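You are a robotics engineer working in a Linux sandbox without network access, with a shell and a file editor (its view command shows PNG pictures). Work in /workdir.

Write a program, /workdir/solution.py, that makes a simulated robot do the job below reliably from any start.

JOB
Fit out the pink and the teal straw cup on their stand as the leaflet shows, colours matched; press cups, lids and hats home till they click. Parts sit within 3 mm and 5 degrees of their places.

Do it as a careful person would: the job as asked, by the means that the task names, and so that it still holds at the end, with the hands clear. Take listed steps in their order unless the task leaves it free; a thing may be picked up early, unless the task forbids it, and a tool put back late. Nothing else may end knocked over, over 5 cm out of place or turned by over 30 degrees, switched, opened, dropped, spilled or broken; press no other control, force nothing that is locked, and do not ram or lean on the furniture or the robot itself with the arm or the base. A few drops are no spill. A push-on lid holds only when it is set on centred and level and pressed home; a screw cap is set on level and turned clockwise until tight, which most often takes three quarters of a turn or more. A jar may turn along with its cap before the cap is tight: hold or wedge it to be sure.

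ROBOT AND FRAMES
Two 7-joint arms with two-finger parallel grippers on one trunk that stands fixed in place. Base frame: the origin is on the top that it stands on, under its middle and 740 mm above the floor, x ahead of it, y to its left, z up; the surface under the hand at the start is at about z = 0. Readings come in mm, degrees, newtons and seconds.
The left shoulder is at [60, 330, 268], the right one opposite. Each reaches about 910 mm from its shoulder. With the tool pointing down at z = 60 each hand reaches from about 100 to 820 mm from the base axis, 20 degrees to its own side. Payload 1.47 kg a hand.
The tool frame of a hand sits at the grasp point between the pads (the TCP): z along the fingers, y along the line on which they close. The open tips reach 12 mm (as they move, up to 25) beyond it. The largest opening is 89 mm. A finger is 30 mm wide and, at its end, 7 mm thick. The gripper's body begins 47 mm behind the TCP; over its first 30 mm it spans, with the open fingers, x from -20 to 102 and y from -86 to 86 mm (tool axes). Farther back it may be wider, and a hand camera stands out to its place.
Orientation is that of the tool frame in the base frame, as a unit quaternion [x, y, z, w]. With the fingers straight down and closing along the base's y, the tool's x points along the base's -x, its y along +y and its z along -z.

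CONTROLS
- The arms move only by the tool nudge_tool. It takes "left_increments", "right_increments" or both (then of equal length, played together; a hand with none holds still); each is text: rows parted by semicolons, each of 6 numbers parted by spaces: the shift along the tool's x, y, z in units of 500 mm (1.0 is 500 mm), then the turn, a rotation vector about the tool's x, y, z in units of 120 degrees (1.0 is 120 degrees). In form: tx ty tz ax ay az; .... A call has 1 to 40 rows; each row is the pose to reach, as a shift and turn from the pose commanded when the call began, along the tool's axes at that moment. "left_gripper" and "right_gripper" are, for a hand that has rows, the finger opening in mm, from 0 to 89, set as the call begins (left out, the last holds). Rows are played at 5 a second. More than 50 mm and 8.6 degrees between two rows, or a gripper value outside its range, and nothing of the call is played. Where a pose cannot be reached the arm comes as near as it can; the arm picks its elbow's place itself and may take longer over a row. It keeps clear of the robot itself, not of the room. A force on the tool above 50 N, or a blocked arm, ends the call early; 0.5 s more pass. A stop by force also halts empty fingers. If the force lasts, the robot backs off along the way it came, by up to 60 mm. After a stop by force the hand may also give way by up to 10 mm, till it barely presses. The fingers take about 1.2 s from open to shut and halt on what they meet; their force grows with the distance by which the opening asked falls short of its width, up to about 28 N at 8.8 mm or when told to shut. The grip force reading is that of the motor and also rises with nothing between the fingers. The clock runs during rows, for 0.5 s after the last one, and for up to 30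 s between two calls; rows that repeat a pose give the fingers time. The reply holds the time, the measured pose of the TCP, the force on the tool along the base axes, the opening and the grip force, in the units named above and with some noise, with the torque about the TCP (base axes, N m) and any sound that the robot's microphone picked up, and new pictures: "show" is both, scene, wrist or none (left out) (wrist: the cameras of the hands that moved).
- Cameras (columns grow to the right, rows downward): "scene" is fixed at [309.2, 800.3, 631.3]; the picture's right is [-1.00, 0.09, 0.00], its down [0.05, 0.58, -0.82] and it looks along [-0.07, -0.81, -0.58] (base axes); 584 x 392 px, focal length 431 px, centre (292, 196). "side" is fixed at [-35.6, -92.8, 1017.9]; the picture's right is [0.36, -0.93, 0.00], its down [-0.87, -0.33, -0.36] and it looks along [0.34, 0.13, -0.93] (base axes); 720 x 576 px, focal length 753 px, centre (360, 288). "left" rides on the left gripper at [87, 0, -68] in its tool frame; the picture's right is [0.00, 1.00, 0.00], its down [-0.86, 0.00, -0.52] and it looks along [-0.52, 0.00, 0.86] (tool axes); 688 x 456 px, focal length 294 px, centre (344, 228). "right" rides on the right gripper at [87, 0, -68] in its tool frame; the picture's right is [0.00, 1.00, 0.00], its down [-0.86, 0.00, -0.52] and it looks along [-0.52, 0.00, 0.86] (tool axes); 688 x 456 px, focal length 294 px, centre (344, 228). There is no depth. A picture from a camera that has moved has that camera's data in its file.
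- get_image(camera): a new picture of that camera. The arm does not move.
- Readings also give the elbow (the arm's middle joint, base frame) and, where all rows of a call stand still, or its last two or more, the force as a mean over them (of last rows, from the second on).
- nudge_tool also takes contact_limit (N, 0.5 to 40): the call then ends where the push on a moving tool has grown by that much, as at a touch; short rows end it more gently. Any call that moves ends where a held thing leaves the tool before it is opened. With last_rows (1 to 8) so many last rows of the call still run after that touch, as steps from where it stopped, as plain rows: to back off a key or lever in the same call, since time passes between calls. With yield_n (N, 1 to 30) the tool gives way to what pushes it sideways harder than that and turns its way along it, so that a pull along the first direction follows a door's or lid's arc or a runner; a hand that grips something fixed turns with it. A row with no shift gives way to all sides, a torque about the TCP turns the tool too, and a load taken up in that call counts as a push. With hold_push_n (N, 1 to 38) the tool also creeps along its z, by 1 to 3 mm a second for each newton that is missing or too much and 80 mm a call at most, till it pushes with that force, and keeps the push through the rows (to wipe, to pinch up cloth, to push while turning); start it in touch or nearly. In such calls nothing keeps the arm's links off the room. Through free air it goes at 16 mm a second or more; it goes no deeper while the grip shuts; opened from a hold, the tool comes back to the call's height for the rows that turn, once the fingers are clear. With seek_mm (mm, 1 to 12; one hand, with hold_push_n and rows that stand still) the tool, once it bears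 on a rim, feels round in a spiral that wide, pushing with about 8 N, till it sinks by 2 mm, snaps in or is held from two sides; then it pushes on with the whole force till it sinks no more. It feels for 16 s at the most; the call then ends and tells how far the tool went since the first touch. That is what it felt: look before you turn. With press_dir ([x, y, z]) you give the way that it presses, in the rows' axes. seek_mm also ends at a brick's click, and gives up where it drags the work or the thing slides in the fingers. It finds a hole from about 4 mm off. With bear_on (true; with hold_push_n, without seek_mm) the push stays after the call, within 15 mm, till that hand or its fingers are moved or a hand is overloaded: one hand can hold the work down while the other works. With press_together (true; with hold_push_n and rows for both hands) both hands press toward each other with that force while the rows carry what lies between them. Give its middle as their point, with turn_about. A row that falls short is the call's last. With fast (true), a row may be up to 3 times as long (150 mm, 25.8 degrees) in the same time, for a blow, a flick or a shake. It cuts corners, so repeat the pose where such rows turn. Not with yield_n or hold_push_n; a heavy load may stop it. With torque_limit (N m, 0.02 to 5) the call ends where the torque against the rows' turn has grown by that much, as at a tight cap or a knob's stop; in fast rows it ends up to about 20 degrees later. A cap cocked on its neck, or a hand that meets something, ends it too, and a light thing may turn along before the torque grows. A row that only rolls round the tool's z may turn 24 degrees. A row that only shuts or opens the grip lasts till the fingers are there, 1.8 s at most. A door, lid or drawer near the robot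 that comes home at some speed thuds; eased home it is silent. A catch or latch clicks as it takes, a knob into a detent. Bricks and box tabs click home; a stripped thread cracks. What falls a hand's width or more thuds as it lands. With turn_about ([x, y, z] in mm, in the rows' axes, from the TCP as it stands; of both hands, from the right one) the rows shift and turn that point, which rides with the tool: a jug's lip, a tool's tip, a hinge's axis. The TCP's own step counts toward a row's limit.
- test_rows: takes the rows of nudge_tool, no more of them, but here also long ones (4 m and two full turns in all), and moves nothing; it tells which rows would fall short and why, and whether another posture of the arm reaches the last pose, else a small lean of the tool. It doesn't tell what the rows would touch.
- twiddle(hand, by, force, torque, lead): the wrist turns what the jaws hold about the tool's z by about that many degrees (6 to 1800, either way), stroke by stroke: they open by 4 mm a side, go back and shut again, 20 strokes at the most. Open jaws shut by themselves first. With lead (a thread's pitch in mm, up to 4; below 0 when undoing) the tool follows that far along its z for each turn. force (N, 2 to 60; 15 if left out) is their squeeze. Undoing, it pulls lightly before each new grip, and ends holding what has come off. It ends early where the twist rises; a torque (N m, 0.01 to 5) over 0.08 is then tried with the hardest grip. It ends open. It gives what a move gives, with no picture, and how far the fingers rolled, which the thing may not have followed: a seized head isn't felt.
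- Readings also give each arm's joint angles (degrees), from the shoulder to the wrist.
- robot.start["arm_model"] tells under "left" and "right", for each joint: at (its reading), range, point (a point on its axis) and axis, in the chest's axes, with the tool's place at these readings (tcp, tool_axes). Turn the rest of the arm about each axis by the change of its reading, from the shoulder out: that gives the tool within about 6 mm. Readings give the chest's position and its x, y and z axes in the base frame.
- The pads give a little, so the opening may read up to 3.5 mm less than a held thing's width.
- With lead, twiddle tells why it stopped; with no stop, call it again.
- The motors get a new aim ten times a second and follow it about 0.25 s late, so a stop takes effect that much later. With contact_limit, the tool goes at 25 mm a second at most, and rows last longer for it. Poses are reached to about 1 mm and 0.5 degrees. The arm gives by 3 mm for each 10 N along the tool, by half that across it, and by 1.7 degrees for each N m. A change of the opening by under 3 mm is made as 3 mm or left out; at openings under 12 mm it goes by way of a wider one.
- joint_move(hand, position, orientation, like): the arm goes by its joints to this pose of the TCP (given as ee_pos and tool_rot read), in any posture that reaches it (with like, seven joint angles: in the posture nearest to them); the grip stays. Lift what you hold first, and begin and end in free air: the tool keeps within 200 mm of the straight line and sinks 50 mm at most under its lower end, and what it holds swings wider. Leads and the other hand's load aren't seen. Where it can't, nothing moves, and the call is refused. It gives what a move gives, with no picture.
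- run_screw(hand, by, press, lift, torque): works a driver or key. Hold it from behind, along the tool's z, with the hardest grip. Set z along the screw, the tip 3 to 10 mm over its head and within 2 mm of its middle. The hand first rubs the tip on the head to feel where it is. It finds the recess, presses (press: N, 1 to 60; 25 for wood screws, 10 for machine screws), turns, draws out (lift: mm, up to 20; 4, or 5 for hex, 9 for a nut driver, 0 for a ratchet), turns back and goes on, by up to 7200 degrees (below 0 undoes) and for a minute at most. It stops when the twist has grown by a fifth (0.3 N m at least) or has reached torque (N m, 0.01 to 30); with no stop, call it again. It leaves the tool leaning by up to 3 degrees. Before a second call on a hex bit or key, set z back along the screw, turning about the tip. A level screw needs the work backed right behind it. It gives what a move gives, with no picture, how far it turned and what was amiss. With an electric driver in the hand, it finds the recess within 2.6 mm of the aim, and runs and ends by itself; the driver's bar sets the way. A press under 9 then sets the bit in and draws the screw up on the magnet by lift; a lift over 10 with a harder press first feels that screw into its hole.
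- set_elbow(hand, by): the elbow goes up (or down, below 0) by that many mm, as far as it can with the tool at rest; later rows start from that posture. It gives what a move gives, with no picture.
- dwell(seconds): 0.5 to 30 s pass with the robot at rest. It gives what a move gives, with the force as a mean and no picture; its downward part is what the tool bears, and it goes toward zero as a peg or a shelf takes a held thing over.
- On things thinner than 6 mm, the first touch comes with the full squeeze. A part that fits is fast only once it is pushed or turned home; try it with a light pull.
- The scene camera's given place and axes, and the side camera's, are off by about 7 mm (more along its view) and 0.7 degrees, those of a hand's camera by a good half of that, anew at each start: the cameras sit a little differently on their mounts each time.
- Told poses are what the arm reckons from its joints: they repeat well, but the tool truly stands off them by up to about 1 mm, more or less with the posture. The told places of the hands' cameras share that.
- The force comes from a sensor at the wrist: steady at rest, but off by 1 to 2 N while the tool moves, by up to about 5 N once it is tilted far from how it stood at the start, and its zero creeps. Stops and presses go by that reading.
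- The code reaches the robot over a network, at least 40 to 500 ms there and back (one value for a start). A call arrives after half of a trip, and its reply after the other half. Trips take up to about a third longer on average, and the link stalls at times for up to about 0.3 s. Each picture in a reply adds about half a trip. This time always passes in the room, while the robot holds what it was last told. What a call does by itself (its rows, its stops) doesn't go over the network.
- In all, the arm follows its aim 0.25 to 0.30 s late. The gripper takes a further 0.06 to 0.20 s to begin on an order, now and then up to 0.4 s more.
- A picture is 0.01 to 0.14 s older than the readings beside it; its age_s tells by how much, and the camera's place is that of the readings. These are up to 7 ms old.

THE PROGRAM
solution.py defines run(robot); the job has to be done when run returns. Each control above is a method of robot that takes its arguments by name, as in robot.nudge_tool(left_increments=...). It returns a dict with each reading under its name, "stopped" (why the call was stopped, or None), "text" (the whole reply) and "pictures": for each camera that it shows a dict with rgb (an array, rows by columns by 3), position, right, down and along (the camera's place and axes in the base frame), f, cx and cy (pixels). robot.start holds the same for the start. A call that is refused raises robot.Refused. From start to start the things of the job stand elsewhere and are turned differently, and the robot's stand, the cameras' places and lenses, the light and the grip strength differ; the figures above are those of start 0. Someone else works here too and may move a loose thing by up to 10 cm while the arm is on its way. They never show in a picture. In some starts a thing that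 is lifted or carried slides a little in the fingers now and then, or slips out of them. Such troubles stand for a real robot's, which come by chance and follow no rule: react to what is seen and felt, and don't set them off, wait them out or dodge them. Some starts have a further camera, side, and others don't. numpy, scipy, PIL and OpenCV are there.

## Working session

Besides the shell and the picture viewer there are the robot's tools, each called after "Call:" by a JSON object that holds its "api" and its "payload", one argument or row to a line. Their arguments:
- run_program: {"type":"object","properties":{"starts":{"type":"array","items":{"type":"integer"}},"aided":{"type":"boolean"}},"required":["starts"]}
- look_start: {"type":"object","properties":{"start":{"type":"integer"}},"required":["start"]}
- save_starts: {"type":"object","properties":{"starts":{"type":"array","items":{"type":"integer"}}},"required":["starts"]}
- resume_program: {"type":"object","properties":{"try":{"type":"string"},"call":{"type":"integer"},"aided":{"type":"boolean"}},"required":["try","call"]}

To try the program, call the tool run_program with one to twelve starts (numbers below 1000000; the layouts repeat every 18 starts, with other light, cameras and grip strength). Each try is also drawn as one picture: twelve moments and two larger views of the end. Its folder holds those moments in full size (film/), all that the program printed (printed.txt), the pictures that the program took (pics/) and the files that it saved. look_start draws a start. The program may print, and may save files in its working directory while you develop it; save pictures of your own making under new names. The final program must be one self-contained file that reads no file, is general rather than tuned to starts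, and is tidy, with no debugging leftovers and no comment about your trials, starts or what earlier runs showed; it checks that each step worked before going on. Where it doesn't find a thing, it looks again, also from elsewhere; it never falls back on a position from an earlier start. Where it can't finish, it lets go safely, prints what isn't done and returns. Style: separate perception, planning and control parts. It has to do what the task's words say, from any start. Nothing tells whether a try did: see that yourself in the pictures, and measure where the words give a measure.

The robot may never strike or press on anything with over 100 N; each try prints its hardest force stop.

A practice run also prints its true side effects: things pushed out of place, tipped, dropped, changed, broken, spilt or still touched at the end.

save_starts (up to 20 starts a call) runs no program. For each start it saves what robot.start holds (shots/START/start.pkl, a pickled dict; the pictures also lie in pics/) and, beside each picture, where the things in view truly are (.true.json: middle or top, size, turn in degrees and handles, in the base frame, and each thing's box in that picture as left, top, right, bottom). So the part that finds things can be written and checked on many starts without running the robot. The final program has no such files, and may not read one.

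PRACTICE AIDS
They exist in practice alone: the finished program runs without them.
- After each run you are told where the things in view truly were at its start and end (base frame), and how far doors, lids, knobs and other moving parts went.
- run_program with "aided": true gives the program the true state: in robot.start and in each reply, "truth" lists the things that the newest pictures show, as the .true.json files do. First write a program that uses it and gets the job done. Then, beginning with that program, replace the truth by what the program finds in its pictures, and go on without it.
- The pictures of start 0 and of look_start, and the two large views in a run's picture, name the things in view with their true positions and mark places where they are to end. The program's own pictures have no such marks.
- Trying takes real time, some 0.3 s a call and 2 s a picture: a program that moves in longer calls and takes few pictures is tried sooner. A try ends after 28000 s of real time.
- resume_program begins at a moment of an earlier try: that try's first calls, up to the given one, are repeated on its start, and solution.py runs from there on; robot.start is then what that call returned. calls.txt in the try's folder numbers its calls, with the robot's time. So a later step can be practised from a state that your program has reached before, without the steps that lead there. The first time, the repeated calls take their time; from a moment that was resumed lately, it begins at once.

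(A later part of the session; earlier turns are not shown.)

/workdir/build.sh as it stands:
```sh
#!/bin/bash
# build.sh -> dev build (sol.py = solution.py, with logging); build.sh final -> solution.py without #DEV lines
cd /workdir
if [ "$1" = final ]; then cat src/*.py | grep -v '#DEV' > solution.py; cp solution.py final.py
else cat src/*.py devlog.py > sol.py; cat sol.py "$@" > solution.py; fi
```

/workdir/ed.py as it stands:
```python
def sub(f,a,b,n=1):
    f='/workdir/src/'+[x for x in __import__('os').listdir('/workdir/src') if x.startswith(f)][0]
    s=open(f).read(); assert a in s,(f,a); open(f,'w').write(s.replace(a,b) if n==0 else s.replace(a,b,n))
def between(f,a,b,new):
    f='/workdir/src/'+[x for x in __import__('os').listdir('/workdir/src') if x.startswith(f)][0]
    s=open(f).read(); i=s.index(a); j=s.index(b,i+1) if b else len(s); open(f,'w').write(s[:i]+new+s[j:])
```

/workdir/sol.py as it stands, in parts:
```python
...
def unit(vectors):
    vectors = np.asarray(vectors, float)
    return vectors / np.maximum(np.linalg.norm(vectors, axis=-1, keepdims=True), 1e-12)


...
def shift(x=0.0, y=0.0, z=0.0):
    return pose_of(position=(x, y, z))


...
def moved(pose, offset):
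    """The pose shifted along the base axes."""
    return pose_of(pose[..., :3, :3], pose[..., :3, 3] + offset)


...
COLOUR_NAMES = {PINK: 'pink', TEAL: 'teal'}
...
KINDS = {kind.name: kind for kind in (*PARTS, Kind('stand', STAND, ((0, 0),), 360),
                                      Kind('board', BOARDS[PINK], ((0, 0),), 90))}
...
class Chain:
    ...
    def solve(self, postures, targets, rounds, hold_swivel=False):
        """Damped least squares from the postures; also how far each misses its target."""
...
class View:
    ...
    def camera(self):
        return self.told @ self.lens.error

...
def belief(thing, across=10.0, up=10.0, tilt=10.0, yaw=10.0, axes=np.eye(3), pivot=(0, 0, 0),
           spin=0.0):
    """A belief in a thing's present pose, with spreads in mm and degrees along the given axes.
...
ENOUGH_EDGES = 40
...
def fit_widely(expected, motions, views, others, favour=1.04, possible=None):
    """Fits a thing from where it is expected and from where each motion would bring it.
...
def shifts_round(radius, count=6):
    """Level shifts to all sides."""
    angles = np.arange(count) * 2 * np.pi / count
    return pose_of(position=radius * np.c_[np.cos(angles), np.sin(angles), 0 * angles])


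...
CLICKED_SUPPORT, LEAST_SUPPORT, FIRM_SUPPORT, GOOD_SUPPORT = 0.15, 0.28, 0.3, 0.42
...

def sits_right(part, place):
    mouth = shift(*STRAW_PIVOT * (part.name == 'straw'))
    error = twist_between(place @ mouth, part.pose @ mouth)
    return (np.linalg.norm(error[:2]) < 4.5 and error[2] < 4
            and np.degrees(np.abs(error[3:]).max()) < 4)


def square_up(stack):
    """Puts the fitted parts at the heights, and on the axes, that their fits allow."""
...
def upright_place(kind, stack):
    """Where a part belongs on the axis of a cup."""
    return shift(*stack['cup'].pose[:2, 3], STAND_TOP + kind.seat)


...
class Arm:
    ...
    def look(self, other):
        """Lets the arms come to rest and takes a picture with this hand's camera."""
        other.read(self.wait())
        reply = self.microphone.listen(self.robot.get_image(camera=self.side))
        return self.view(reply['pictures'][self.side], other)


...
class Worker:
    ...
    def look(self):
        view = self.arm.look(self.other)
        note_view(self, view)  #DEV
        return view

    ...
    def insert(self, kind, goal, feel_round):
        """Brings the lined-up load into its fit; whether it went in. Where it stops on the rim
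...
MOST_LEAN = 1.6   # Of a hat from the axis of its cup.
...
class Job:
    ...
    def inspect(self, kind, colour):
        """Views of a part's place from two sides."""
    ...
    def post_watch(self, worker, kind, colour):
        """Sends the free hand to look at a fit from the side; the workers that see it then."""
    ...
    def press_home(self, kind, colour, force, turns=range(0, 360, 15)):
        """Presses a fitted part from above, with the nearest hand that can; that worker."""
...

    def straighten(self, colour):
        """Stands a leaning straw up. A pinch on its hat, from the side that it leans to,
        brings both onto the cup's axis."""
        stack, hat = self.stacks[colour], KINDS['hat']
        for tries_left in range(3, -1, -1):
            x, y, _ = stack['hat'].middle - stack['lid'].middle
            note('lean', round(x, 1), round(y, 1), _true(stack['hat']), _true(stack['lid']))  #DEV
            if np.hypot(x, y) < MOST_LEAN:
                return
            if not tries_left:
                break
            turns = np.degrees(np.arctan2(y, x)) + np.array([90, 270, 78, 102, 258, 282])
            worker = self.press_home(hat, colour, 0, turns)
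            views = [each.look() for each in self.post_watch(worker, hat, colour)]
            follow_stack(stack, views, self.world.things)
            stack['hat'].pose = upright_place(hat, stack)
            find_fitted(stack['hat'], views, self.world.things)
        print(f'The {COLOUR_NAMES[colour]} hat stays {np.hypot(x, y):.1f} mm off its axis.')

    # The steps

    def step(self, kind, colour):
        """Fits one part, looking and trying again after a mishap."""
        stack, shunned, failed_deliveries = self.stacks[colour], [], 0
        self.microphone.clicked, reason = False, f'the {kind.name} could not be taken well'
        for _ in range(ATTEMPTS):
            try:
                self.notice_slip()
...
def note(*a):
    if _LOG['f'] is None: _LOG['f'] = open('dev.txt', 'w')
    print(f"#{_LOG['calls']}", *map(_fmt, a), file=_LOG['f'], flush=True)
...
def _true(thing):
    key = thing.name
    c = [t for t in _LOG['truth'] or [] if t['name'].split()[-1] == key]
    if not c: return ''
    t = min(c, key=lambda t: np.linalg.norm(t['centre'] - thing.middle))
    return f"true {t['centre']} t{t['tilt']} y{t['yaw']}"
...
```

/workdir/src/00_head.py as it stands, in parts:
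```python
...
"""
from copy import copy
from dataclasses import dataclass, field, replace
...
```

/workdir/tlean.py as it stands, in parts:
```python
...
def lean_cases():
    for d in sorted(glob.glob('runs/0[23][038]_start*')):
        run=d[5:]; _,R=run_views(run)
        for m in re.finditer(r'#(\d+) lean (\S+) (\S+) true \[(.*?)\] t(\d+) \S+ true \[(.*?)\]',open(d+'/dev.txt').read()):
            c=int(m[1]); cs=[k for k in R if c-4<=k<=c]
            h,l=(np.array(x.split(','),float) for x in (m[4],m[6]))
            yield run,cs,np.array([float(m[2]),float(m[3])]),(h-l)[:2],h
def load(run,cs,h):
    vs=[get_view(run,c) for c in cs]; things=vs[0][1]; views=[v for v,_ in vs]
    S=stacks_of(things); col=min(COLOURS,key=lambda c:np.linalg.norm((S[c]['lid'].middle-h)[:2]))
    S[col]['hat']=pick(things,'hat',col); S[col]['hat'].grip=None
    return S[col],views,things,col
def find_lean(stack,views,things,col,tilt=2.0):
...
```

```bash
cd /workdir; cp -r src src_v9; cat > /tmp/e.py <<'E'
import sys; sys.path.insert(0,'/workdir')
from ed import *
sub('47','''def sits_right(part, place):''','''def find_lean(stack, views, things):
    """How far a hat stands off the axis of its lid, and whether the views show that for all
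    directions. Each is only trusted for how far the hat stands to its left or right."""
    others = [each for each in things if each not in (stack['lid'], stack['hat'])]
    matrix, vector = 0.01 * np.eye(2), np.zeros(2)
    for view in views:
        lid, hat = replace(stack['lid']), replace(stack['hat'])
        fits = [fit_widely(belief(lid, 3, 1, 0.1, 0.1), shifts_round(2.2), [view], [hat, *others])]
        hat.pose = lid.pose @ shift(z=KINDS['hat'].seat - KINDS['lid'].seat)
        fits.append(fit_widely(belief(hat, 2.5, 1, 1.5, 0.1),
                               [*shifts_round(2), *shifts_round(5, 8)], [view], [lid, *others]))
        note('aside', fits)  #DEV
        if all(each.support > FIRM_SUPPORT and each.count > ENOUGH_EDGES for each in fits):
            aside = unit(np.cross(Z, lid.middle - view.camera[:3, 3]))[:2]
            matrix += np.outer(aside, aside)
            vector += aside * (aside @ (hat.middle - lid.middle)[:2])
    return np.linalg.solve(matrix, vector), np.linalg.eigvalsh(matrix)[0] > 0.25


def sits_right(part, place):''')
between('80','    def straighten(self, colour):','    # The steps','''    def straighten(self, colour):
        """Stands a leaning straw up. A pinch on its hat, from the side that it leans to,
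        brings both onto the cup's axis."""
        stack, hat, things = self.stacks[colour], KINDS['hat'], self.world.things
        watchers = [each for each in self.workers.values() if not each.parked]
        for tries_left in range(3, -1, -1):
            views = [each.look() for each in watchers]
            (x, y), sure = find_lean(stack, views, things)
            if not sure:
                (x, y), _ = find_lean(stack, views + self.inspect(hat, colour), things)
            stack['hat'].pose = moved(upright_place(hat, stack), (x, y, 0))
            note('lean', round(x, 1), round(y, 1), _true(stack['hat']), _true(stack['lid']), sure)  #DEV
            if np.hypot(x, y) < MOST_LEAN:
                return
            if tries_left:
                turns = np.degrees(np.arctan2(y, x)) + np.array([90, 270, 78, 102, 258, 282])
                watchers = self.post_watch(self.press_home(hat, colour, 0, turns), hat, colour)
        print(f'The {COLOUR_NAMES[colour]} hat stays {np.hypot(x, y):.1f} mm off its axis.')

''')
E
python3 /tmp/e.py; ./build.sh; grep -n "def moved" -A4 src/10*; cat > tl4.py <<'E'
from tlean import *
import tlean
E=[];N=[]
M.note=lambda *a: N.append([(f.support,f.count) for f in a[1]]) if a[0]=='aside' else 0
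for run,cs,old,true,h in list(lean_cases())[int(sys.argv[1])::2]:
    if not cs: continue
    try: st,views,things,col=load(run,cs,h); square_up(st)
    except KeyError: continue
    new,sure=M.find_lean(st,views,things)
    if sure: E.append(np.linalg.norm(new-true))
    if not sure or E[-1]>1.2: print(run,cs,true,new.round(1),sure,np.round(N[-len(views):],2).tolist(),[(v.camera[:3,3]-h).round() for v in views])
print(len(E),np.sqrt(np.mean(np.square(E))),max(E), np.percentile(N,[0,5,50],axis=0).round(2).tolist())
E
(python3 tl4.py 0 > o0.txt 2>&1 & python3 tl4.py 1 > o1.txt 2>&1; wait); cat o0.txt o1.txt
```

```text
41:def moved(pose, offset):
42-    """The pose shifted along the base axes."""
43-    return pose_of(pose[..., :3, :3], pose[..., :3, 3] + offset)
44-
45-
023_start126 [568] [0. 0.] [0. 0.] False [[[0.59, 101.0], [0.48, 100.0]]] [array([ 87., -17., 133.])]
023_start131 [644] [1. 0.] [ 0.5 -0.4] False [[[0.57, 95.0], [0.44, 96.0]]] [array([ 59.,  63., 135.])]
023_start131 [709] [0. 0.] [0.1 0.1] False [[[0.42, 102.0], [0.35, 94.0]]] [array([ 71., -50., 135.])]
023_start139 [612] [1. 0.] [ 0.4 -0.1] False [[[0.59, 107.0], [0.56, 103.0]]] [array([-25., -83., 126.])]
023_start139 [670] [0. 1.] [-0.2  0.6] False [[[0.53, 99.0], [0.51, 104.0]]] [array([ 82.,  24., 126.])]
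028_start189 [624, 626] [1. 0.] [-0.4  0.2] True [[[0.65, 94.0], [0.59, 97.0]], [[0.64, 81.0], [0.47, 74.0]]] [array([ 79.,  44., 140.]), array([ 108., -191.,   91.])]
033_start362 [636, 638] [ 0. -2.] [ 0.5 -0.1] False [[[0.94, 18.0], [0.64, 115.0]], [[0.75, 71.0], [0.72, 70.0]]] [array([-66.,  72., 104.]), array([ -58., -225.,   96.])]
033_start373 [576, 578] [3. 2.] [2.3 0.9] False [[[0.7, 122.0], [0.57, 109.0]], [[0.86, 66.0], [0.57, 64.0]]] [array([100.,  50.,  89.]), array([199., 192., 112.])]
35 0.6935543204979029 1.377407687080094 [[[0.38, 18.0], [0.31, 55.0]], [[0.47, 54.4], [0.36, 63.9]], [[0.69, 82.0], [0.55, 84.0]]]
023_start126 [558] [-1.  0.] [-0.3  0.2] False [[[0.55, 101.0], [0.51, 98.0]]] [array([ 41.,  79., 133.])]
023_start128 [636, 638] [1. 0.] [ 0.3 -0.1] False [[[0.74, 38.0], [0.45, 123.0]], [[0.75, 71.0], [0.67, 60.0]]] [array([-75.,  77.,  99.]), array([ -58., -221.,   94.])]
023_start131 [634] [0. 0.] [0.1 0.1] False [[[0.6, 107.0], [0.46, 95.0]]] [array([-58.,  65., 136.])]
023_start131 [719] [1. 0.] [ 0.3 -0.3] False [[[0.45, 106.0], [0.47, 93.0]]] [array([ 66.,  57., 135.])]
023_start133 [744] [0. 0.] [-0.1 -0.1] False [[[0.77, 117.0], [0.67, 113.0]]] [array([120., -59.,  36.])]
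023_start138 [675, 677] [1. 0.] [ 0.6 -0.2] False [[[0.06, 103.0], [0.67, 150.0]], [[0.78, 76.0], [0.65, 62.0]]] [array([-79.,  47., -58.]), array([ -54., -218.,   93.])]
023_start139 [602] [-2.  0.] [-1.5 -1. ] False [[[0.53, 100.0], [0.57, 101.0]]] [array([ 49., -71., 126.])]
023_start139 [680] [1. 0.] [ 0.6 -0.1] False [[[0.56, 97.0], [0.39, 97.0]]] [array([ 18.,  84., 126.])]
033_start368 [640, 642] [0. 2.] [-1.7  1.3] True [[[0.75, 75.0], [0.5, 142.0]], [[0.83, 78.0], [0.53, 69.0]]] [array([ 15., -88., -54.]), array([159., 158.,  98.])]
33 0.6545149392768786 1.856773900616588 [[[0.06, 38.0], [0.31, 46.0]], [[0.43, 55.75], [0.38, 60.0]], [[0.67, 83.0], [0.55, 85.0]]]
```

```bash
cd /workdir; cat > /tmp/e.py <<'E'
import sys; sys.path.insert(0,'/workdir')
from ed import *
sub('80','''            if tries_left:
                turns = np.degrees(np.arctan2(y, x)) + np.array([90, 270, 78, 102, 258, 282])
                watchers = self.post_watch(self.press_home(hat, colour, 0, turns), hat, colour)
''','''            if tries_left:
                turns = np.degrees(np.arctan2(y, x)) + np.array([90, 270, 78, 102, 258, 282])
                with suppress(NoWay):
                    watchers = self.post_watch(self.press_home(hat, colour, 0, turns), hat, colour)
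''')
sub('00','from copy import copy','from contextlib import suppress\nfrom copy import copy')
E
python3 /tmp/e.py; ./build.sh; cat src/00_head.py; python3 -c "import sol"
```

```text
"""Fits out the pink and the teal straw cup on their stand.

Sections: geometry, models, perception, planning, control, the job.
Lengths are in mm, forces in N, angles in radians unless a name says degrees.
A pose is a 4 x 4 matrix in the base frame.
"""
from contextlib import suppress
from copy import copy
from dataclasses import dataclass, field, replace
from functools import lru_cache
from itertools import cycle, islice, product

import cv2
import numpy as np
from scipy import ndimage
from scipy.sparse import csgraph
from scipy.spatial import cKDTree
from scipy.spatial.transform import Rotation
```

Call:
{"api": "run_program", "payload": {
  "starts": [363,364,369,370,372,374,375,376,377,379],
  "aided": true
}}

```text
start 363: the program ran to its end; ended at 1447 s after 776 calls; force stops 0; side effects: none; picture: runs/034_start363/film.png
truly, at the start (base frame, mm): white cup stand middle [289.0, 3.0, 13.0], turned 173.0 degrees; pink cup boot middle [243.0, -195.0, 21.0], turned -90.0 degrees; pink handle ring middle [413.0, -220.0, 40.0], turned -90.0 degrees; pink straw middle [418.0, -360.0, 91.0], turned -90.0 degrees; snowflake charm middle [238.0, -270.0, 21.0], turned -90.0 degrees; teal cup boot middle [225.0, 256.0, 21.0], turned -103.0 degrees; teal handle ring middle [320.0, 180.0, 31.0], turned -17.0 degrees; teal straw middle [434.0, 376.0, 91.0], turned -103.0 degrees; snowflake charm middle [238.0, 330.0, 21.0], turned -103.0 degrees; pink glitter cup middle [329.0, -304.0, 35.0], turned -8.0 degrees; pink cup lid middle [329.0, -218.0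, 17.0], turned 11.0 degrees; pink straw hat middle [238.0, -345.0, 22.0], turned -90.0 degrees; teal glitter cup middle [322.0, 364.0, 35.0], turned -47.0 degrees; teal cup lid middle [314.0, 281.0, 17.0], turned -103.0 degrees; teal straw hat middle [374.0, 283.0, 15.0], turned -162.0 degrees; teal parts board middle [325.0, 309.0, 32.0], turned -103.0 degrees
truly, at the end (base frame, mm): white cup stand middle [289.0, 3.0, 13.0], turned 173.0 degrees; pink cup boot middle [357.0, -5.0, 29.0], turned -82.0 degrees; pink handle ring middle [358.0, -4.0, 100.0], turned -7.0 degrees; pink straw middle [358.0, -5.0, 113.0], turned -20.0 degrees; snowflake charm middle [358.0, -5.0, 149.0], turned 51.0 degrees; teal cup boot middle [223.0, 11.0, 29.0], turned -140.0 degrees; teal handle ring middle [223.0, 11.0, 100.0], turned 173.0 degrees; teal straw middle [223.0, 11.0, 113.0], turned -156.0 degrees; snowflake charm middle [223.0, 11.0, 149.0], turned 173.0 degrees; pink glitter cup middle [357.0, -5.0, 78.0], turned 59.0 degrees; pink cup lid middle [357.0, -5.0, 136.0], turned 52.0 degrees; pink straw hat middle [358.0, -5.0, 199.0], turned -72.0 degrees; teal glitter cup middle [223.0, 11.0, 78.0], turned 65.0 degrees; teal cup lid middle [223.0, 11.0, 136.0], turned -177.0 degrees; teal straw hat middle [223.0, 11.0, 199.0], turned 18.0 degrees; pink parts board middle [328.0, -270.0, 32.0], turned -90.0 degrees

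start 364: the program ran to its end; ended at 1374 s after 652 calls; force stops 0; side effects: none; picture: runs/034_start364/film.png
truly, at the start (base frame, mm): white cup stand middle [286.0, 5.0, 13.0], turned 104.0 degrees; pink cup boot middle [428.0, -166.0, 21.0], turned -73.0 degrees; pink handle ring middle [435.0, -256.0, 21.0], turned -174.0 degrees; pink straw middle [418.0, -360.0, 91.0], turned -90.0 degrees; snowflake charm middle [238.0, -270.0, 21.0], turned -90.0 degrees; teal cup boot middle [244.0, 204.0, 21.0], turned -90.0 degrees; teal handle ring middle [414.0, 229.0, 40.0], turned -90.0 degrees; teal straw middle [419.0, 369.0, 91.0], turned -90.0 degrees; snowflake charm middle [239.0, 279.0, 21.0], turned -90.0 degrees; pink glitter cup middle [333.0, -345.0, 66.0], turned -90.0 degrees; pink cup lid middle [326.0, -274.0, 17.0], turned -90.0 degrees; pink straw hat middle [269.0, -327.0, 15.0], turned -103.0 degrees; teal glitter cup middle [358.0, 356.0, 35.0], turned -108.0 degrees; teal cup lid middle [324.0, 249.0, 17.0], turned -90.0 degrees; teal straw hat middle [239.0, 354.0, 22.0], turned -90.0 degrees; pink parts board middle [328.0, -270.0, 32.0], turned -90.0 degrees
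truly, at the end (base frame, mm): white cup stand middle [286.0, 5.0, 13.0], turned 104.0 degrees; pink cup boot middle [303.0, -61.0, 29.0], turned -47.0 degrees; pink handle ring middle [303.0, -61.0, 100.0], turned -75.0 degrees; pink straw middle [303.0, -60.0, 113.0], turned -7.0 degrees; snowflake charm middle [304.0, -61.0, 149.0], turned -75.0 degrees; teal cup boot middle [269.0, 72.0, 29.0], turned -94.0 degrees; teal handle ring middle [269.0, 72.0, 100.0], turned -77.0 degrees; teal straw middle [268.0, 72.0, 113.0], turned -152.0 degrees; snowflake charm middle [269.0, 72.0, 149.0], turned -139.0 degrees; pink glitter cup middle [303.0, -61.0, 78.0], turned -45.0 degrees; pink cup lid middle [303.0, -61.0, 136.0], turned -30.0 degrees; pink straw hat middle [304.0, -61.0, 199.0], turned -39.0 degrees; teal glitter cup middle [269.0, 72.0, 78.0], turned -6.0 degrees; teal cup lid middle [269.0, 72.0, 136.0], turned -138.0 degrees; teal straw hat middle [269.0, 72.0, 199.0], turned 177.0 degrees; pink parts board middle [327.0, -271.0, 32.0], turned -90.0 degrees

start 369: the program ran to its end; ended at 1135 s after 641 calls; force stops 0; side effects: none; picture: runs/034_start369/film.png
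truly, at the start (base frame, mm): white cup stand middle [361.0, 59.0, 13.0], turned 91.0 degrees; pink cup boot middle [254.0, -141.0, 21.0], turned -92.0 degrees; pink handle ring middle [423.0, -171.0, 40.0], turned -92.0 degrees; pink straw middle [424.0, -311.0, 91.0], turned -92.0 degrees; snowflake charm middle [247.0, -216.0, 21.0], turned -92.0 degrees; teal cup boot middle [345.0, 335.0, 21.0], turned 179.0 degrees; teal handle ring middle [420.0, 280.0, 40.0], turned -94.0 degrees; teal straw middle [434.0, 420.0, 91.0], turned -94.0 degrees; snowflake charm middle [249.0, 341.0, 21.0], turned -94.0 degrees; pink glitter cup middle [340.0, -293.0, 66.0], turned -92.0 degrees; pink cup lid middle [339.0, -162.0, 17.0], turned 75.0 degrees; pink straw hat middle [319.0, -234.0, 16.0], turned 60.0 degrees; teal glitter cup middle [348.0, 410.0, 66.0], turned -94.0 degrees; teal cup lid middle [323.0, 237.0, 17.0], turned 166.0 degrees; teal straw hat middle [211.0, 236.0, 15.0], turned 164.0 degrees; teal parts board middle [338.0, 335.0, 32.0], turned -94.0 degrees
truly, at the end (base frame, mm): white cup stand middle [361.0, 59.0, 13.0], turned 91.0 degrees; pink cup boot middle [363.0, -10.0, 29.0], turned -105.0 degrees; pink handle ring middle [363.0, -10.0, 100.0], turned -88.0 degrees; pink straw middle [363.0, -10.0, 113.0], turned -44.0 degrees; snowflake charm middle [362.0, -10.0, 149.0], turned 32.0 degrees; teal cup boot middle [359.0, 127.0, 29.0], turned -180.0 degrees; teal handle ring middle [359.0, 127.0, 100.0], turned -89.0 degrees; teal straw middle [359.0, 127.0, 113.0], turned -131.0 degrees; snowflake charm middle [360.0, 128.0, 149.0], turned -149.0 degrees; pink glitter cup middle [363.0, -10.0, 78.0], turned -45.0 degrees; pink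 cup lid middle [363.0, -10.0, 136.0], turned 107.0 degrees; pink straw hat middle [363.0, -10.0, 199.0], turned -35.0 degrees; teal glitter cup middle [359.0, 127.0, 78.0], turned -138.0 degrees; teal cup lid middle [359.0, 127.0, 136.0], turned 137.0 degrees; teal straw hat middle [359.0, 128.0, 199.0], turned 14.0 degrees; pink parts board middle [337.0, -218.0, 32.0], turned -92.0 degrees

start 370: the program ran to its end; ended at 1289 s after 642 calls; force stops 0; side effects: none; picture: runs/034_start370/film.png
truly, at the start (base frame, mm): white cup stand middle [323.0, 103.0, 13.0], turned -166.0 degrees; pink cup boot middle [253.0, -101.0, 21.0], turned -91.0 degrees; pink handle ring middle [423.0, -129.0, 40.0], turned -91.0 degrees; pink straw middle [425.0, -269.0, 91.0], turned -91.0 degrees; snowflake charm middle [247.0, -176.0, 21.0], turned -91.0 degrees; teal cup boot middle [217.0, 258.0, 21.0], turned 177.0 degrees; teal handle ring middle [417.0, 328.0, 40.0], turned -83.0 degrees; teal straw middle [406.0, 467.0, 91.0], turned -83.0 degrees; snowflake charm middle [237.0, 357.0, 21.0], turned -83.0 degrees; pink glitter cup middle [230.0, -253.0, 35.0], turned 15.0 degrees; pink cup lid middle [339.0, -179.0, 17.0], turned -55.0 degrees; pink straw hat middle [344.0, -37.0, 7.0], turned 95.0 degrees; teal glitter cup middle [323.0, 442.0, 66.0], turned -83.0 degrees; teal cup lid middle [310.0, 248.0, 17.0], turned -28.0 degrees; teal straw hat middle [218.0, 397.0, 15.0], turned -100.0 degrees; pink parts board middle [337.0, -178.0, 32.0], turned -91.0 degrees
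truly, at the end (base frame, mm): white cup stand middle [323.0, 103.0, 13.0], turned -166.0 degrees; pink cup boot middle [389.0, 120.0, 29.0], turned 164.0 degrees; pink handle ring middle [389.0, 121.0, 100.0], turned 15.0 degrees; pink straw middle [388.0, 120.0, 113.0], turned -34.0 degrees; snowflake charm middle [389.0, 120.0, 149.0], turned -167.0 degrees; teal cup boot middle [257.0, 86.0, 29.0], turned 161.0 degrees; teal handle ring middle [257.0, 86.0, 100.0], turned -169.0 degrees; teal straw middle [257.0, 87.0, 113.0], turned -159.0 degrees; snowflake charm middle [257.0, 86.0, 149.0], turned -165.0 degrees; pink glitter cup middle [389.0, 120.0, 78.0], turned -56.0 degrees; pink cup lid middle [389.0, 120.0, 136.0], turned -1.0 degrees; pink straw hat middle [389.0, 120.0, 199.0], turned -120.0 degrees; teal glitter cup middle [257.0, 86.0, 78.0], turned -160.0 degrees; teal cup lid middle [257.0, 86.0, 136.0], turned -75.0 degrees; teal straw hat middle [257.0, 86.0, 199.0], turned 68.0 degrees; teal parts board middle [327.0, 367.0, 32.0], turned -83.0 degrees

start 372: the program ran to its end; ended at 1334 s after 686 calls; force stops 0; side effects: none; picture: runs/034_start372/film.png
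truly, at the start (base frame, mm): white cup stand middle [338.0, 5.0, 13.0], turned -90.0 degrees; pink cup boot middle [239.0, -218.0, 21.0], turned -86.0 degrees; pink handle ring middle [347.0, -180.0, 35.0], turned -176.0 degrees; pink straw middle [426.0, -370.0, 91.0], turned -86.0 degrees; snowflake charm middle [240.0, -293.0, 21.0], turned -86.0 degrees; teal cup boot middle [243.0, 205.0, 21.0], turned -90.0 degrees; teal handle ring middle [413.0, 230.0, 40.0], turned -90.0 degrees; teal straw middle [418.0, 370.0, 91.0], turned -90.0 degrees; snowflake charm middle [238.0, 280.0, 21.0], turned -90.0 degrees; pink glitter cup middle [314.0, -341.0, 35.0], turned 142.0 degrees; pink cup lid middle [322.0, -257.0, 17.0], turned -86.0 degrees; pink straw hat middle [394.0, -343.0, 16.0], turned -43.0 degrees; teal glitter cup middle [360.0, 339.0, 35.0], turned -115.0 degrees; teal cup lid middle [331.0, 215.0, 17.0], turned 12.0 degrees; teal straw hat middle [228.0, 331.0, 16.0], turned 161.0 degrees; leaflet middle [594.0, -58.0, 133.0], turned -92.0 degrees
truly, at the end (base frame, mm): white cup stand middle [338.0, 5.0, 13.0], turned -90.0 degrees; pink cup boot middle [338.0, 74.0, 29.0], turned -101.0 degrees; pink handle ring middle [338.0, 73.0, 100.0], turned -91.0 degrees; pink straw middle [339.0, 74.0, 113.0], turned -26.0 degrees; snowflake charm middle [338.0, 74.0, 149.0], turned -88.0 degrees; teal cup boot middle [339.0, -63.0, 29.0], turned -60.0 degrees; teal handle ring middle [338.0, -62.0, 100.0], turned 90.0 degrees; teal straw middle [338.0, -62.0, 113.0], turned -164.0 degrees; snowflake charm middle [339.0, -63.0, 149.0], turned 90.0 degrees; pink glitter cup middle [338.0, 74.0, 78.0], turned -149.0 degrees; pink cup lid middle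 [338.0, 74.0, 136.0], turned -71.0 degrees; pink straw hat middle [338.0, 74.0, 199.0], turned -128.0 degrees; teal glitter cup middle [339.0, -63.0, 78.0], turned 52.0 degrees; teal cup lid middle [339.0, -63.0, 136.0], turned -48.0 degrees; teal straw hat middle [339.0, -63.0, 199.0], turned 163.0 degrees; pink parts board middle [330.0, -286.0, 32.0], turned -86.0 degrees

start 374: the program ran to its end; ended at 1381 s after 669 calls; force stops 0; side effects: none; picture: runs/034_start374/film.png
truly, at the start (base frame, mm): white cup stand middle [227.0, -34.0, 13.0], turned -21.0 degrees; pink cup boot middle [179.0, -184.0, 19.0], turned -147.0 degrees; pink handle ring middle [352.0, -262.0, 40.0], turned -88.0 degrees; pink straw middle [362.0, -402.0, 91.0], turned -88.0 degrees; snowflake charm middle [179.0, -319.0, 21.0], turned -88.0 degrees; teal cup boot middle [201.0, 130.0, 21.0], turned 43.0 degrees; teal handle ring middle [378.0, 174.0, 40.0], turned -89.0 degrees; teal straw middle [381.0, 314.0, 91.0], turned -89.0 degrees; snowflake charm middle [202.0, 222.0, 21.0], turned -89.0 degrees; pink glitter cup middle [277.0, -390.0, 66.0], turned -88.0 degrees; pink cup lid middle [271.0, -256.0, 17.0], turned 7.0 degrees; pink straw hat middle [333.0, -395.0, 15.0], turned -67.0 degrees; teal glitter cup middle [296.0, 298.0, 66.0], turned -89.0 degrees; teal cup lid middle [297.0, 192.0, 17.0], turned 1.0 degrees; teal straw hat middle [201.0, 297.0, 22.0], turned -89.0 degrees; teal parts board middle [292.0, 223.0, 32.0], turned -89.0 degrees
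truly, at the end (base frame, mm): white cup stand middle [227.0, -34.0, 13.0], turned -21.0 degrees; pink cup boot middle [164.0, -10.0, 29.0], turned -156.0 degrees; pink handle ring middle [165.0, -10.0, 100.0], turned -21.0 degrees; pink straw middle [164.0, -10.0, 113.0], turned -7.0 degrees; snowflake charm middle [164.0, -10.0, 149.0], turned -21.0 degrees; teal cup boot middle [290.0, -59.0, 29.0], turned 38.0 degrees; teal handle ring middle [291.0, -59.0, 100.0], turned 159.0 degrees; teal straw middle [291.0, -59.0, 113.0], turned -138.0 degrees; snowflake charm middle [291.0, -59.0, 149.0], turned -80.0 degrees; pink glitter cup middle [164.0, -10.0, 78.0], turned -64.0 degrees; pink cup lid middle [164.0, -10.0, 136.0], turned 16.0 degrees; pink straw hat middle [164.0, -10.0, 199.0], turned 30.0 degrees; teal glitter cup middle [290.0, -59.0, 78.0], turned 175.0 degrees; teal cup lid middle [290.0, -59.0, 136.0], turned -65.0 degrees; teal straw hat middle [291.0, -59.0, 199.0], turned 104.0 degrees; pink parts board middle [269.0, -315.0, 32.0], turned -88.0 degrees

start 375: the program ran to its end; ended at 1273 s after 730 calls; force stops 0; side effects: none; picture: runs/034_start375/film.png
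truly, at the start (base frame, mm): white cup stand middle [336.0, 60.0, 13.0], turned -177.0 degrees; pink cup boot middle [231.0, -74.0, 21.0], turned -12.0 degrees; pink handle ring middle [413.0, -120.0, 40.0], turned -90.0 degrees; pink straw middle [418.0, -260.0, 91.0], turned -90.0 degrees; snowflake charm middle [238.0, -170.0, 21.0], turned -90.0 degrees; teal cup boot middle [231.0, 279.0, 21.0], turned -53.0 degrees; teal handle ring middle [419.0, 328.0, 40.0], turned -91.0 degrees; teal straw middle [426.0, 467.0, 91.0], turned -91.0 degrees; snowflake charm middle [245.0, 380.0, 21.0], turned -91.0 degrees; pink glitter cup middle [360.0, -234.0, 35.0], turned 68.0 degrees; pink cup lid middle [315.0, -96.0, 17.0], turned 82.0 degrees; pink straw hat middle [315.0, -34.0, 7.0], turned 134.0 degrees; teal glitter cup middle [364.0, 457.0, 35.0], turned 160.0 degrees; teal cup lid middle [329.0, 349.0, 17.0], turned -91.0 degrees; teal straw hat middle [219.0, 431.0, 15.0], turned 160.0 degrees; leaflet middle [589.0, 148.0, 133.0], turned -89.0 degrees
truly, at the end (base frame, mm): white cup stand middle [336.0, 60.0, 13.0], turned -177.0 degrees; pink cup boot middle [404.0, 63.0, 29.0], turned 7.0 degrees; pink handle ring middle [404.0, 63.0, 100.0], turned 3.0 degrees; pink straw middle [404.0, 62.0, 113.0], turned -26.0 degrees; snowflake charm middle [404.0, 63.0, 149.0], turned -176.0 degrees; teal cup boot middle [269.0, 57.0, 29.0], turned -65.0 degrees; teal handle ring middle [270.0, 57.0, 100.0], turned -177.0 degrees; teal straw middle [269.0, 57.0, 113.0], turned -177.0 degrees; snowflake charm middle [269.0, 57.0, 149.0], turned -177.0 degrees; pink glitter cup middle [404.0, 63.0, 78.0], turned 26.0 degrees; pink cup lid middle [404.0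, 63.0, 136.0], turned 116.0 degrees; pink straw hat middle [404.0, 63.0, 199.0], turned -52.0 degrees; teal glitter cup middle [269.0, 57.0, 78.0], turned -36.0 degrees; teal cup lid middle [269.0, 57.0, 136.0], turned -148.0 degrees; teal straw hat middle [269.0, 57.0, 199.0], turned 11.0 degrees; teal parts board middle [335.0, 379.0, 32.0], turned -91.0 degrees

start 376: the program ran to its end; ended at 1359 s after 702 calls; force stops 0; side effects: none; picture: runs/034_start376/film.png
truly, at the start (base frame, mm): white cup stand middle [302.0, 54.0, 13.0], turned -65.0 degrees; pink cup boot middle [238.0, -153.0, 21.0], turned -100.0 degrees; pink handle ring middle [402.0, -206.0, 40.0], turned -100.0 degrees; pink straw middle [383.0, -345.0, 91.0], turned -100.0 degrees; snowflake charm middle [221.0, -226.0, 21.0], turned -100.0 degrees; teal cup boot middle [243.0, 255.0, 21.0], turned -90.0 degrees; teal handle ring middle [413.0, 280.0, 40.0], turned -90.0 degrees; teal straw middle [418.0, 420.0, 91.0], turned -90.0 degrees; snowflake charm middle [238.0, 330.0, 21.0], turned -90.0 degrees; pink glitter cup middle [313.0, -292.0, 35.0], turned -7.0 degrees; pink cup lid middle [310.0, -210.0, 17.0], turned -100.0 degrees; pink straw hat middle [208.0, -300.0, 22.0], turned -100.0 degrees; teal glitter cup middle [333.0, 405.0, 66.0], turned -90.0 degrees; teal cup lid middle [323.0, 300.0, 17.0], turned -90.0 degrees; teal straw hat middle [179.0, 396.0, 7.0], turned 153.0 degrees; teal parts board middle [328.0, 330.0, 32.0], turned -90.0 degrees
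truly, at the end (base frame, mm): white cup stand middle [302.0, 54.0, 13.0], turned -65.0 degrees; pink cup boot middle [274.0, 116.0, 29.0], turned -106.0 degrees; pink handle ring middle [274.0, 116.0, 100.0], turned -65.0 degrees; pink straw middle [273.0, 116.0, 113.0], turned -36.0 degrees; snowflake charm middle [274.0, 116.0, 149.0], turned 114.0 degrees; teal cup boot middle [331.0, -7.0, 29.0], turned -94.0 degrees; teal handle ring middle [331.0, -7.0, 100.0], turned 115.0 degrees; teal straw middle [330.0, -7.0, 113.0], turned -154.0 degrees; snowflake charm middle [331.0, -7.0, 149.0], turned -125.0 degrees; pink glitter cup middle [274.0, 116.0, 78.0], turned 27.0 degrees; pink cup lid middle [274.0, 116.0, 136.0], turned -90.0 degrees; pink straw hat middle [273.0, 116.0, 199.0], turned -45.0 degrees; teal glitter cup middle [331.0, -7.0, 78.0], turned -168.0 degrees; teal cup lid middle [331.0, -7.0, 136.0], turned -110.0 degrees; teal straw hat middle [330.0, -7.0, 199.0], turned -100.0 degrees; pink parts board middle [309.0, -241.0, 32.0], turned -100.0 degrees

start 377: the program ran to its end; ended at 1182 s after 633 calls; force stops 0; side effects: none; picture: runs/034_start377/film.png
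truly, at the start (base frame, mm): white cup stand middle [399.0, 58.0, 13.0], turned -96.0 degrees; pink cup boot middle [235.0, -122.0, 21.0], turned 66.0 degrees; pink handle ring middle [429.0, -167.0, 40.0], turned -88.0 degrees; pink straw middle [439.0, -307.0, 91.0], turned -88.0 degrees; snowflake charm middle [256.0, -223.0, 21.0], turned -88.0 degrees; teal cup boot middle [214.0, 251.0, 21.0], turned -89.0 degrees; teal handle ring middle [383.0, 280.0, 40.0], turned -89.0 degrees; teal straw middle [385.0, 420.0, 91.0], turned -89.0 degrees; snowflake charm middle [207.0, 326.0, 21.0], turned -89.0 degrees; pink glitter cup middle [353.0, -295.0, 66.0], turned -88.0 degrees; pink cup lid middle [340.0, -152.0, 17.0], turned 2.0 degrees; pink straw hat middle [289.0, -272.0, 16.0], turned 146.0 degrees; teal glitter cup middle [313.0, 400.0, 35.0], turned 179.0 degrees; teal cup lid middle [293.0, 298.0, 17.0], turned -89.0 degrees; teal straw hat middle [255.0, 355.0, 15.0], turned -152.0 degrees; leaflet middle [609.0, 39.0, 133.0], turned -91.0 degrees
truly, at the end (base frame, mm): white cup stand middle [399.0, 58.0, 13.0], turned -96.0 degrees; pink cup boot middle [406.0, 126.0, 29.0], turned -1.0 degrees; pink handle ring middle [407.0, 126.0, 100.0], turned 84.0 degrees; pink straw middle [406.0, 125.0, 113.0], turned -19.0 degrees; snowflake charm middle [406.0, 126.0, 149.0], turned -157.0 degrees; teal cup boot middle [392.0, -10.0, 29.0], turned -114.0 degrees; teal handle ring middle [392.0, -10.0, 100.0], turned -93.0 degrees; teal straw middle [392.0, -10.0, 113.0], turned -169.0 degrees; snowflake charm middle [392.0, -10.0, 149.0], turned -96.0 degrees; pink glitter cup middle [406.0, 126.0, 78.0], turned -18.0 degrees; pink cup lid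 middle [406.0, 126.0, 136.0], turned 41.0 degrees; pink straw hat middle [406.0, 125.0, 199.0], turned -88.0 degrees; teal glitter cup middle [392.0, -10.0, 78.0], turned 72.0 degrees; teal cup lid middle [392.0, -10.0, 136.0], turned -79.0 degrees; teal straw hat middle [392.0, -10.0, 199.0], turned 74.0 degrees; pink parts board middle [346.0, -220.0, 32.0], turned -88.0 degrees

start 379: the program ran to its end; ended at 1274 s after 690 calls; force stops 0; side effects: none; picture: runs/034_start379/film.png
truly, at the start (base frame, mm): white cup stand middle [328.0, 26.0, 13.0], turned 4.0 degrees; pink cup boot middle [243.0, -145.0, 21.0], turned -90.0 degrees; pink handle ring middle [413.0, -170.0, 40.0], turned -90.0 degrees; pink straw middle [418.0, -310.0, 91.0], turned -90.0 degrees; snowflake charm middle [238.0, -220.0, 21.0], turned -90.0 degrees; teal cup boot middle [219.0, 193.0, 19.0], turned 80.0 degrees; teal handle ring middle [409.0, 276.0, 40.0], turned -91.0 degrees; teal straw middle [416.0, 416.0, 91.0], turned -91.0 degrees; snowflake charm middle [235.0, 330.0, 21.0], turned -91.0 degrees; pink glitter cup middle [333.0, -295.0, 66.0], turned -90.0 degrees; pink cup lid middle [323.0, -190.0, 17.0], turned -90.0 degrees; pink straw hat middle [288.0, -75.0, 7.0], turned -135.0 degrees; teal glitter cup middle [331.0, 403.0, 66.0], turned -91.0 degrees; teal cup lid middle [320.0, 325.0, 17.0], turned 113.0 degrees; teal straw hat middle [263.0, 177.0, 7.0], turned 40.0 degrees; pink parts board middle [328.0, -220.0, 32.0], turned -90.0 degrees
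truly, at the end (base frame, mm): white cup stand middle [328.0, 26.0, 13.0], turned 4.0 degrees; pink cup boot middle [260.0, 22.0, 29.0], turned -146.0 degrees; pink handle ring middle [260.0, 22.0, 100.0], turned 5.0 degrees; pink straw middle [259.0, 22.0, 113.0], turned -29.0 degrees; snowflake charm middle [260.0, 22.0, 149.0], turned -56.0 degrees; teal cup boot middle [396.0, 32.0, 29.0], turned 133.0 degrees; teal handle ring middle [396.0, 32.0, 100.0], turned -175.0 degrees; teal straw middle [395.0, 32.0, 113.0], turned -144.0 degrees; snowflake charm middle [396.0, 32.0, 149.0], turned -116.0 degrees; pink glitter cup middle [260.0, 22.0, 78.0], turned -9.0 degrees; pink cup lid middle [260.0, 22.0, 136.0], turned -40.0 degrees; pink straw hat middle [260.0, 21.0, 199.0], turned -35.0 degrees; teal glitter cup middle [396.0, 32.0, 78.0], turned -149.0 degrees; teal cup lid middle [396.0, 32.0, 136.0], turned 72.0 degrees; teal straw hat middle [396.0, 32.0, 199.0], turned 98.0 degrees; pink parts board middle [328.0, -220.0, 32.0], turned -90.0 degrees
```

```bash
cd /workdir; ls runs | tail -12; for d in runs/034_start*; do echo "== $d  printed: $(wc -c < $d/printed.txt)  snaps: $(grep -c -i snap $d/replies.txt)"; grep -E 'TROUBLE|DROP|REGRASP|strays|EXC|in place|shove|hooks|FAILED|lean -?[0-9]|turned over' $d/dev.txt | grep -v GRASP\ \< | cut -c1-150; done
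```

```text
033_start371
033_start373
034_start363
034_start364
034_start369
034_start370
034_start372
034_start374
034_start375
034_start376
034_start377
034_start379
== runs/034_start363  printed: 0  snaps: 6
#123 TROUBLE Mishap('the cup is not where it was')
#280 TROUBLE Mishap('the ring has moved')
#294 TROUBLE Mishap('the ring slipped out of the fingers')
#306 in place? <ringt [226.6, 9.0, 97.9] t0.9 h-44> true [358.0, -4.0, 100.0] t0 y-7.0 [0.06/375] False
#333 strays
#348 TROUBLE Mishap('the fingers shut to 11 mm on the ring')
#452 TROUBLE Mishap('the lid is not seen where it was')
#690 lean 0.2 -0.6 true [358.0, -5.0, 199.0] t0 y-72.0 true [357.0, -5.0, 136.0] t0 y52.0 True
#756 lean 1.6 1.8 true [225.0, 13.0, 199.0] t2 y16.0 true [223.0, 11.0, 136.0] t0 y-177.0 False
#772 lean -0.0 -0.8 true [223.0, 11.0, 199.0] t0 y18.0 true [223.0, 11.0, 136.0] t0 y-177.0 True
== runs/034_start364  printed: 0  snaps: 6
#562 lean 1.0 -0.5 true [304.0, -61.0, 199.0] t1 y-39.0 true [303.0, -61.0, 136.0] t0 y-30.0 True
#620 lean 1.9 -6.0 true [271.0, 65.0, 198.0] t6 y177.0 true [269.0, 72.0, 136.0] t0 y-138.0 False
#634 lean 2.2 -0.7 true [271.0, 71.0, 199.0] t2 y177.0 true [269.0, 72.0, 136.0] t0 y-138.0 True
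#650 lean 0.2 -0.7 true [269.0, 72.0, 199.0] t0 y177.0 true [269.0, 72.0, 136.0] t0 y-138.0 True
== runs/034_start369  printed: 0  snaps: 6
#409 TROUBLE Mishap('the straw has moved')
#562 lean -0.1 -0.2 true [363.0, -10.0, 199.0] t0 y-35.0 true [363.0, -10.0, 136.0] t0 y107.0 True
#625 lean -2.8 0.0 true [357.0, 127.0, 199.0] t2 y13.0 true [359.0, 127.0, 136.0] t0 y137.0 False
#639 lean 0.0 0.4 true [359.0, 128.0, 199.0] t0 y14.0 true [359.0, 127.0, 136.0] t0 y137.0 True
== runs/034_start370  printed: 0  snaps: 6
#114 TROUBLE Mishap('the cup has moved')
#573 lean -0.3 -0.0 true [389.0, 120.0, 199.0] t0 y-120.0 true [389.0, 120.0, 136.0] t0 y-1.0 True
#623 lean 1.2 1.8 true [258.0, 89.0, 199.0] t2 y67.0 true [257.0, 86.0, 136.0] t0 y-75.0 True
#640 lean 0.1 0.1 true [257.0, 86.0, 199.0] t1 y68.0 true [257.0, 86.0, 136.0] t0 y-75.0 True
== runs/034_start372  printed: 0  snaps: 6
#125 TROUBLE Mishap('the cup is not where it was')
#262 TROUBLE Mishap('the ring is not seen where it was')
#635 lean 0.1 0.1 true [338.0, 74.0, 199.0] t0 y-128.0 true [338.0, 74.0, 136.0] t0 y-71.0 True
#681 lean 0.2 -0.8 true [339.0, -63.0, 199.0] t1 y163.0 true [339.0, -63.0, 136.0] t0 y-48.0 True
== runs/034_start374  printed: 0  snaps: 6
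#613 lean -0.4 -0.1 true [164.0, -10.0, 199.0] t0 y30.0 true [164.0, -10.0, 136.0] t0 y16.0 False
#668 lean 0.1 -0.1 true [291.0, -59.0, 199.0] t0 y104.0 true [290.0, -59.0, 136.0] t0 y-65.0 False
== runs/034_start375  printed: 0  snaps: 6
#128 TROUBLE Mishap('the cup is not seen where it was')
#210 TROUBLE Mishap('the right arm was stopped: stopped in row 1 (right hand): the arm was blocked (forearm on something outside); the commanded pose 
#225 TROUBLE Mishap('the right arm was stopped: stopped in row 1 (right hand): the arm was blocked (forearm on something outside); the commanded pose 
#338 TROUBLE Mishap('the ring slipped out of the fingers')
#351 in place? <ringt [268.2, 57.5, 98.8] t1.6 h-69> true [404.0, 63.0, 100.0] t0 y3.0 [0.11/322] False
#379 strays
#685 lean -0.4 0.4 true [404.0, 63.0, 199.0] t0 y-52.0 true [404.0, 63.0, 136.0] t0 y116.0 True
#728 lean -0.1 -0.3 true [269.0, 57.0, 199.0] t0 y11.0 true [269.0, 57.0, 136.0] t0 y-148.0 True
== runs/034_start376  printed: 0  snaps: 6
#125 TROUBLE Mishap('the cup is not where it was')
#623 lean 2.2 3.7 true [276.0, 120.0, 199.0] t4 y-44.0 true [274.0, 116.0, 136.0] t0 y-90.0 False
#637 lean 1.7 1.2 true [276.0, 117.0, 199.0] t2 y-44.0 true [274.0, 116.0, 136.0] t0 y-90.0 True
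#653 lean -0.5 0.3 true [273.0, 116.0, 199.0] t0 y-45.0 true [274.0, 116.0, 136.0] t0 y-90.0 True
#700 lean -0.7 -0.0 true [330.0, -7.0, 199.0] t0 y-100.0 true [331.0, -7.0, 136.0] t0 y-110.0 True
== runs/034_start377  printed: 0  snaps: 6
#244 TROUBLE Mishap('the ring does not sit right')
#587 lean -0.3 -0.2 true [406.0, 125.0, 199.0] t0 y-88.0 true [406.0, 126.0, 136.0] t0 y41.0 True
#630 lean -0.6 -0.4 true [392.0, -10.0, 199.0] t0 y74.0 true [392.0, -10.0, 136.0] t0 y-79.0 True
== runs/034_start379  printed: 0  snaps: 6
#591 lean 2.6 2.5 true [263.0, 24.0, 199.0] t3 y-35.0 true [260.0, 22.0, 136.0] t0 y-40.0 True
#607 lean -0.1 -0.1 true [260.0, 21.0, 199.0] t1 y-35.0 true [260.0, 22.0, 136.0] t0 y-40.0 True
#656 lean 3.2 -0.6 true [399.0, 32.0, 199.0] t3 y100.0 true [396.0, 32.0, 136.0] t0 y72.0 True
#673 lean 1.8 1.0 true [397.0, 33.0, 199.0] t2 y99.0 true [396.0, 32.0, 136.0] t0 y72.0 True
#688 lean 0.2 0.2 true [396.0, 32.0, 199.0] t1 y98.0 true [396.0, 32.0, 136.0] t0 y72.0 True
```

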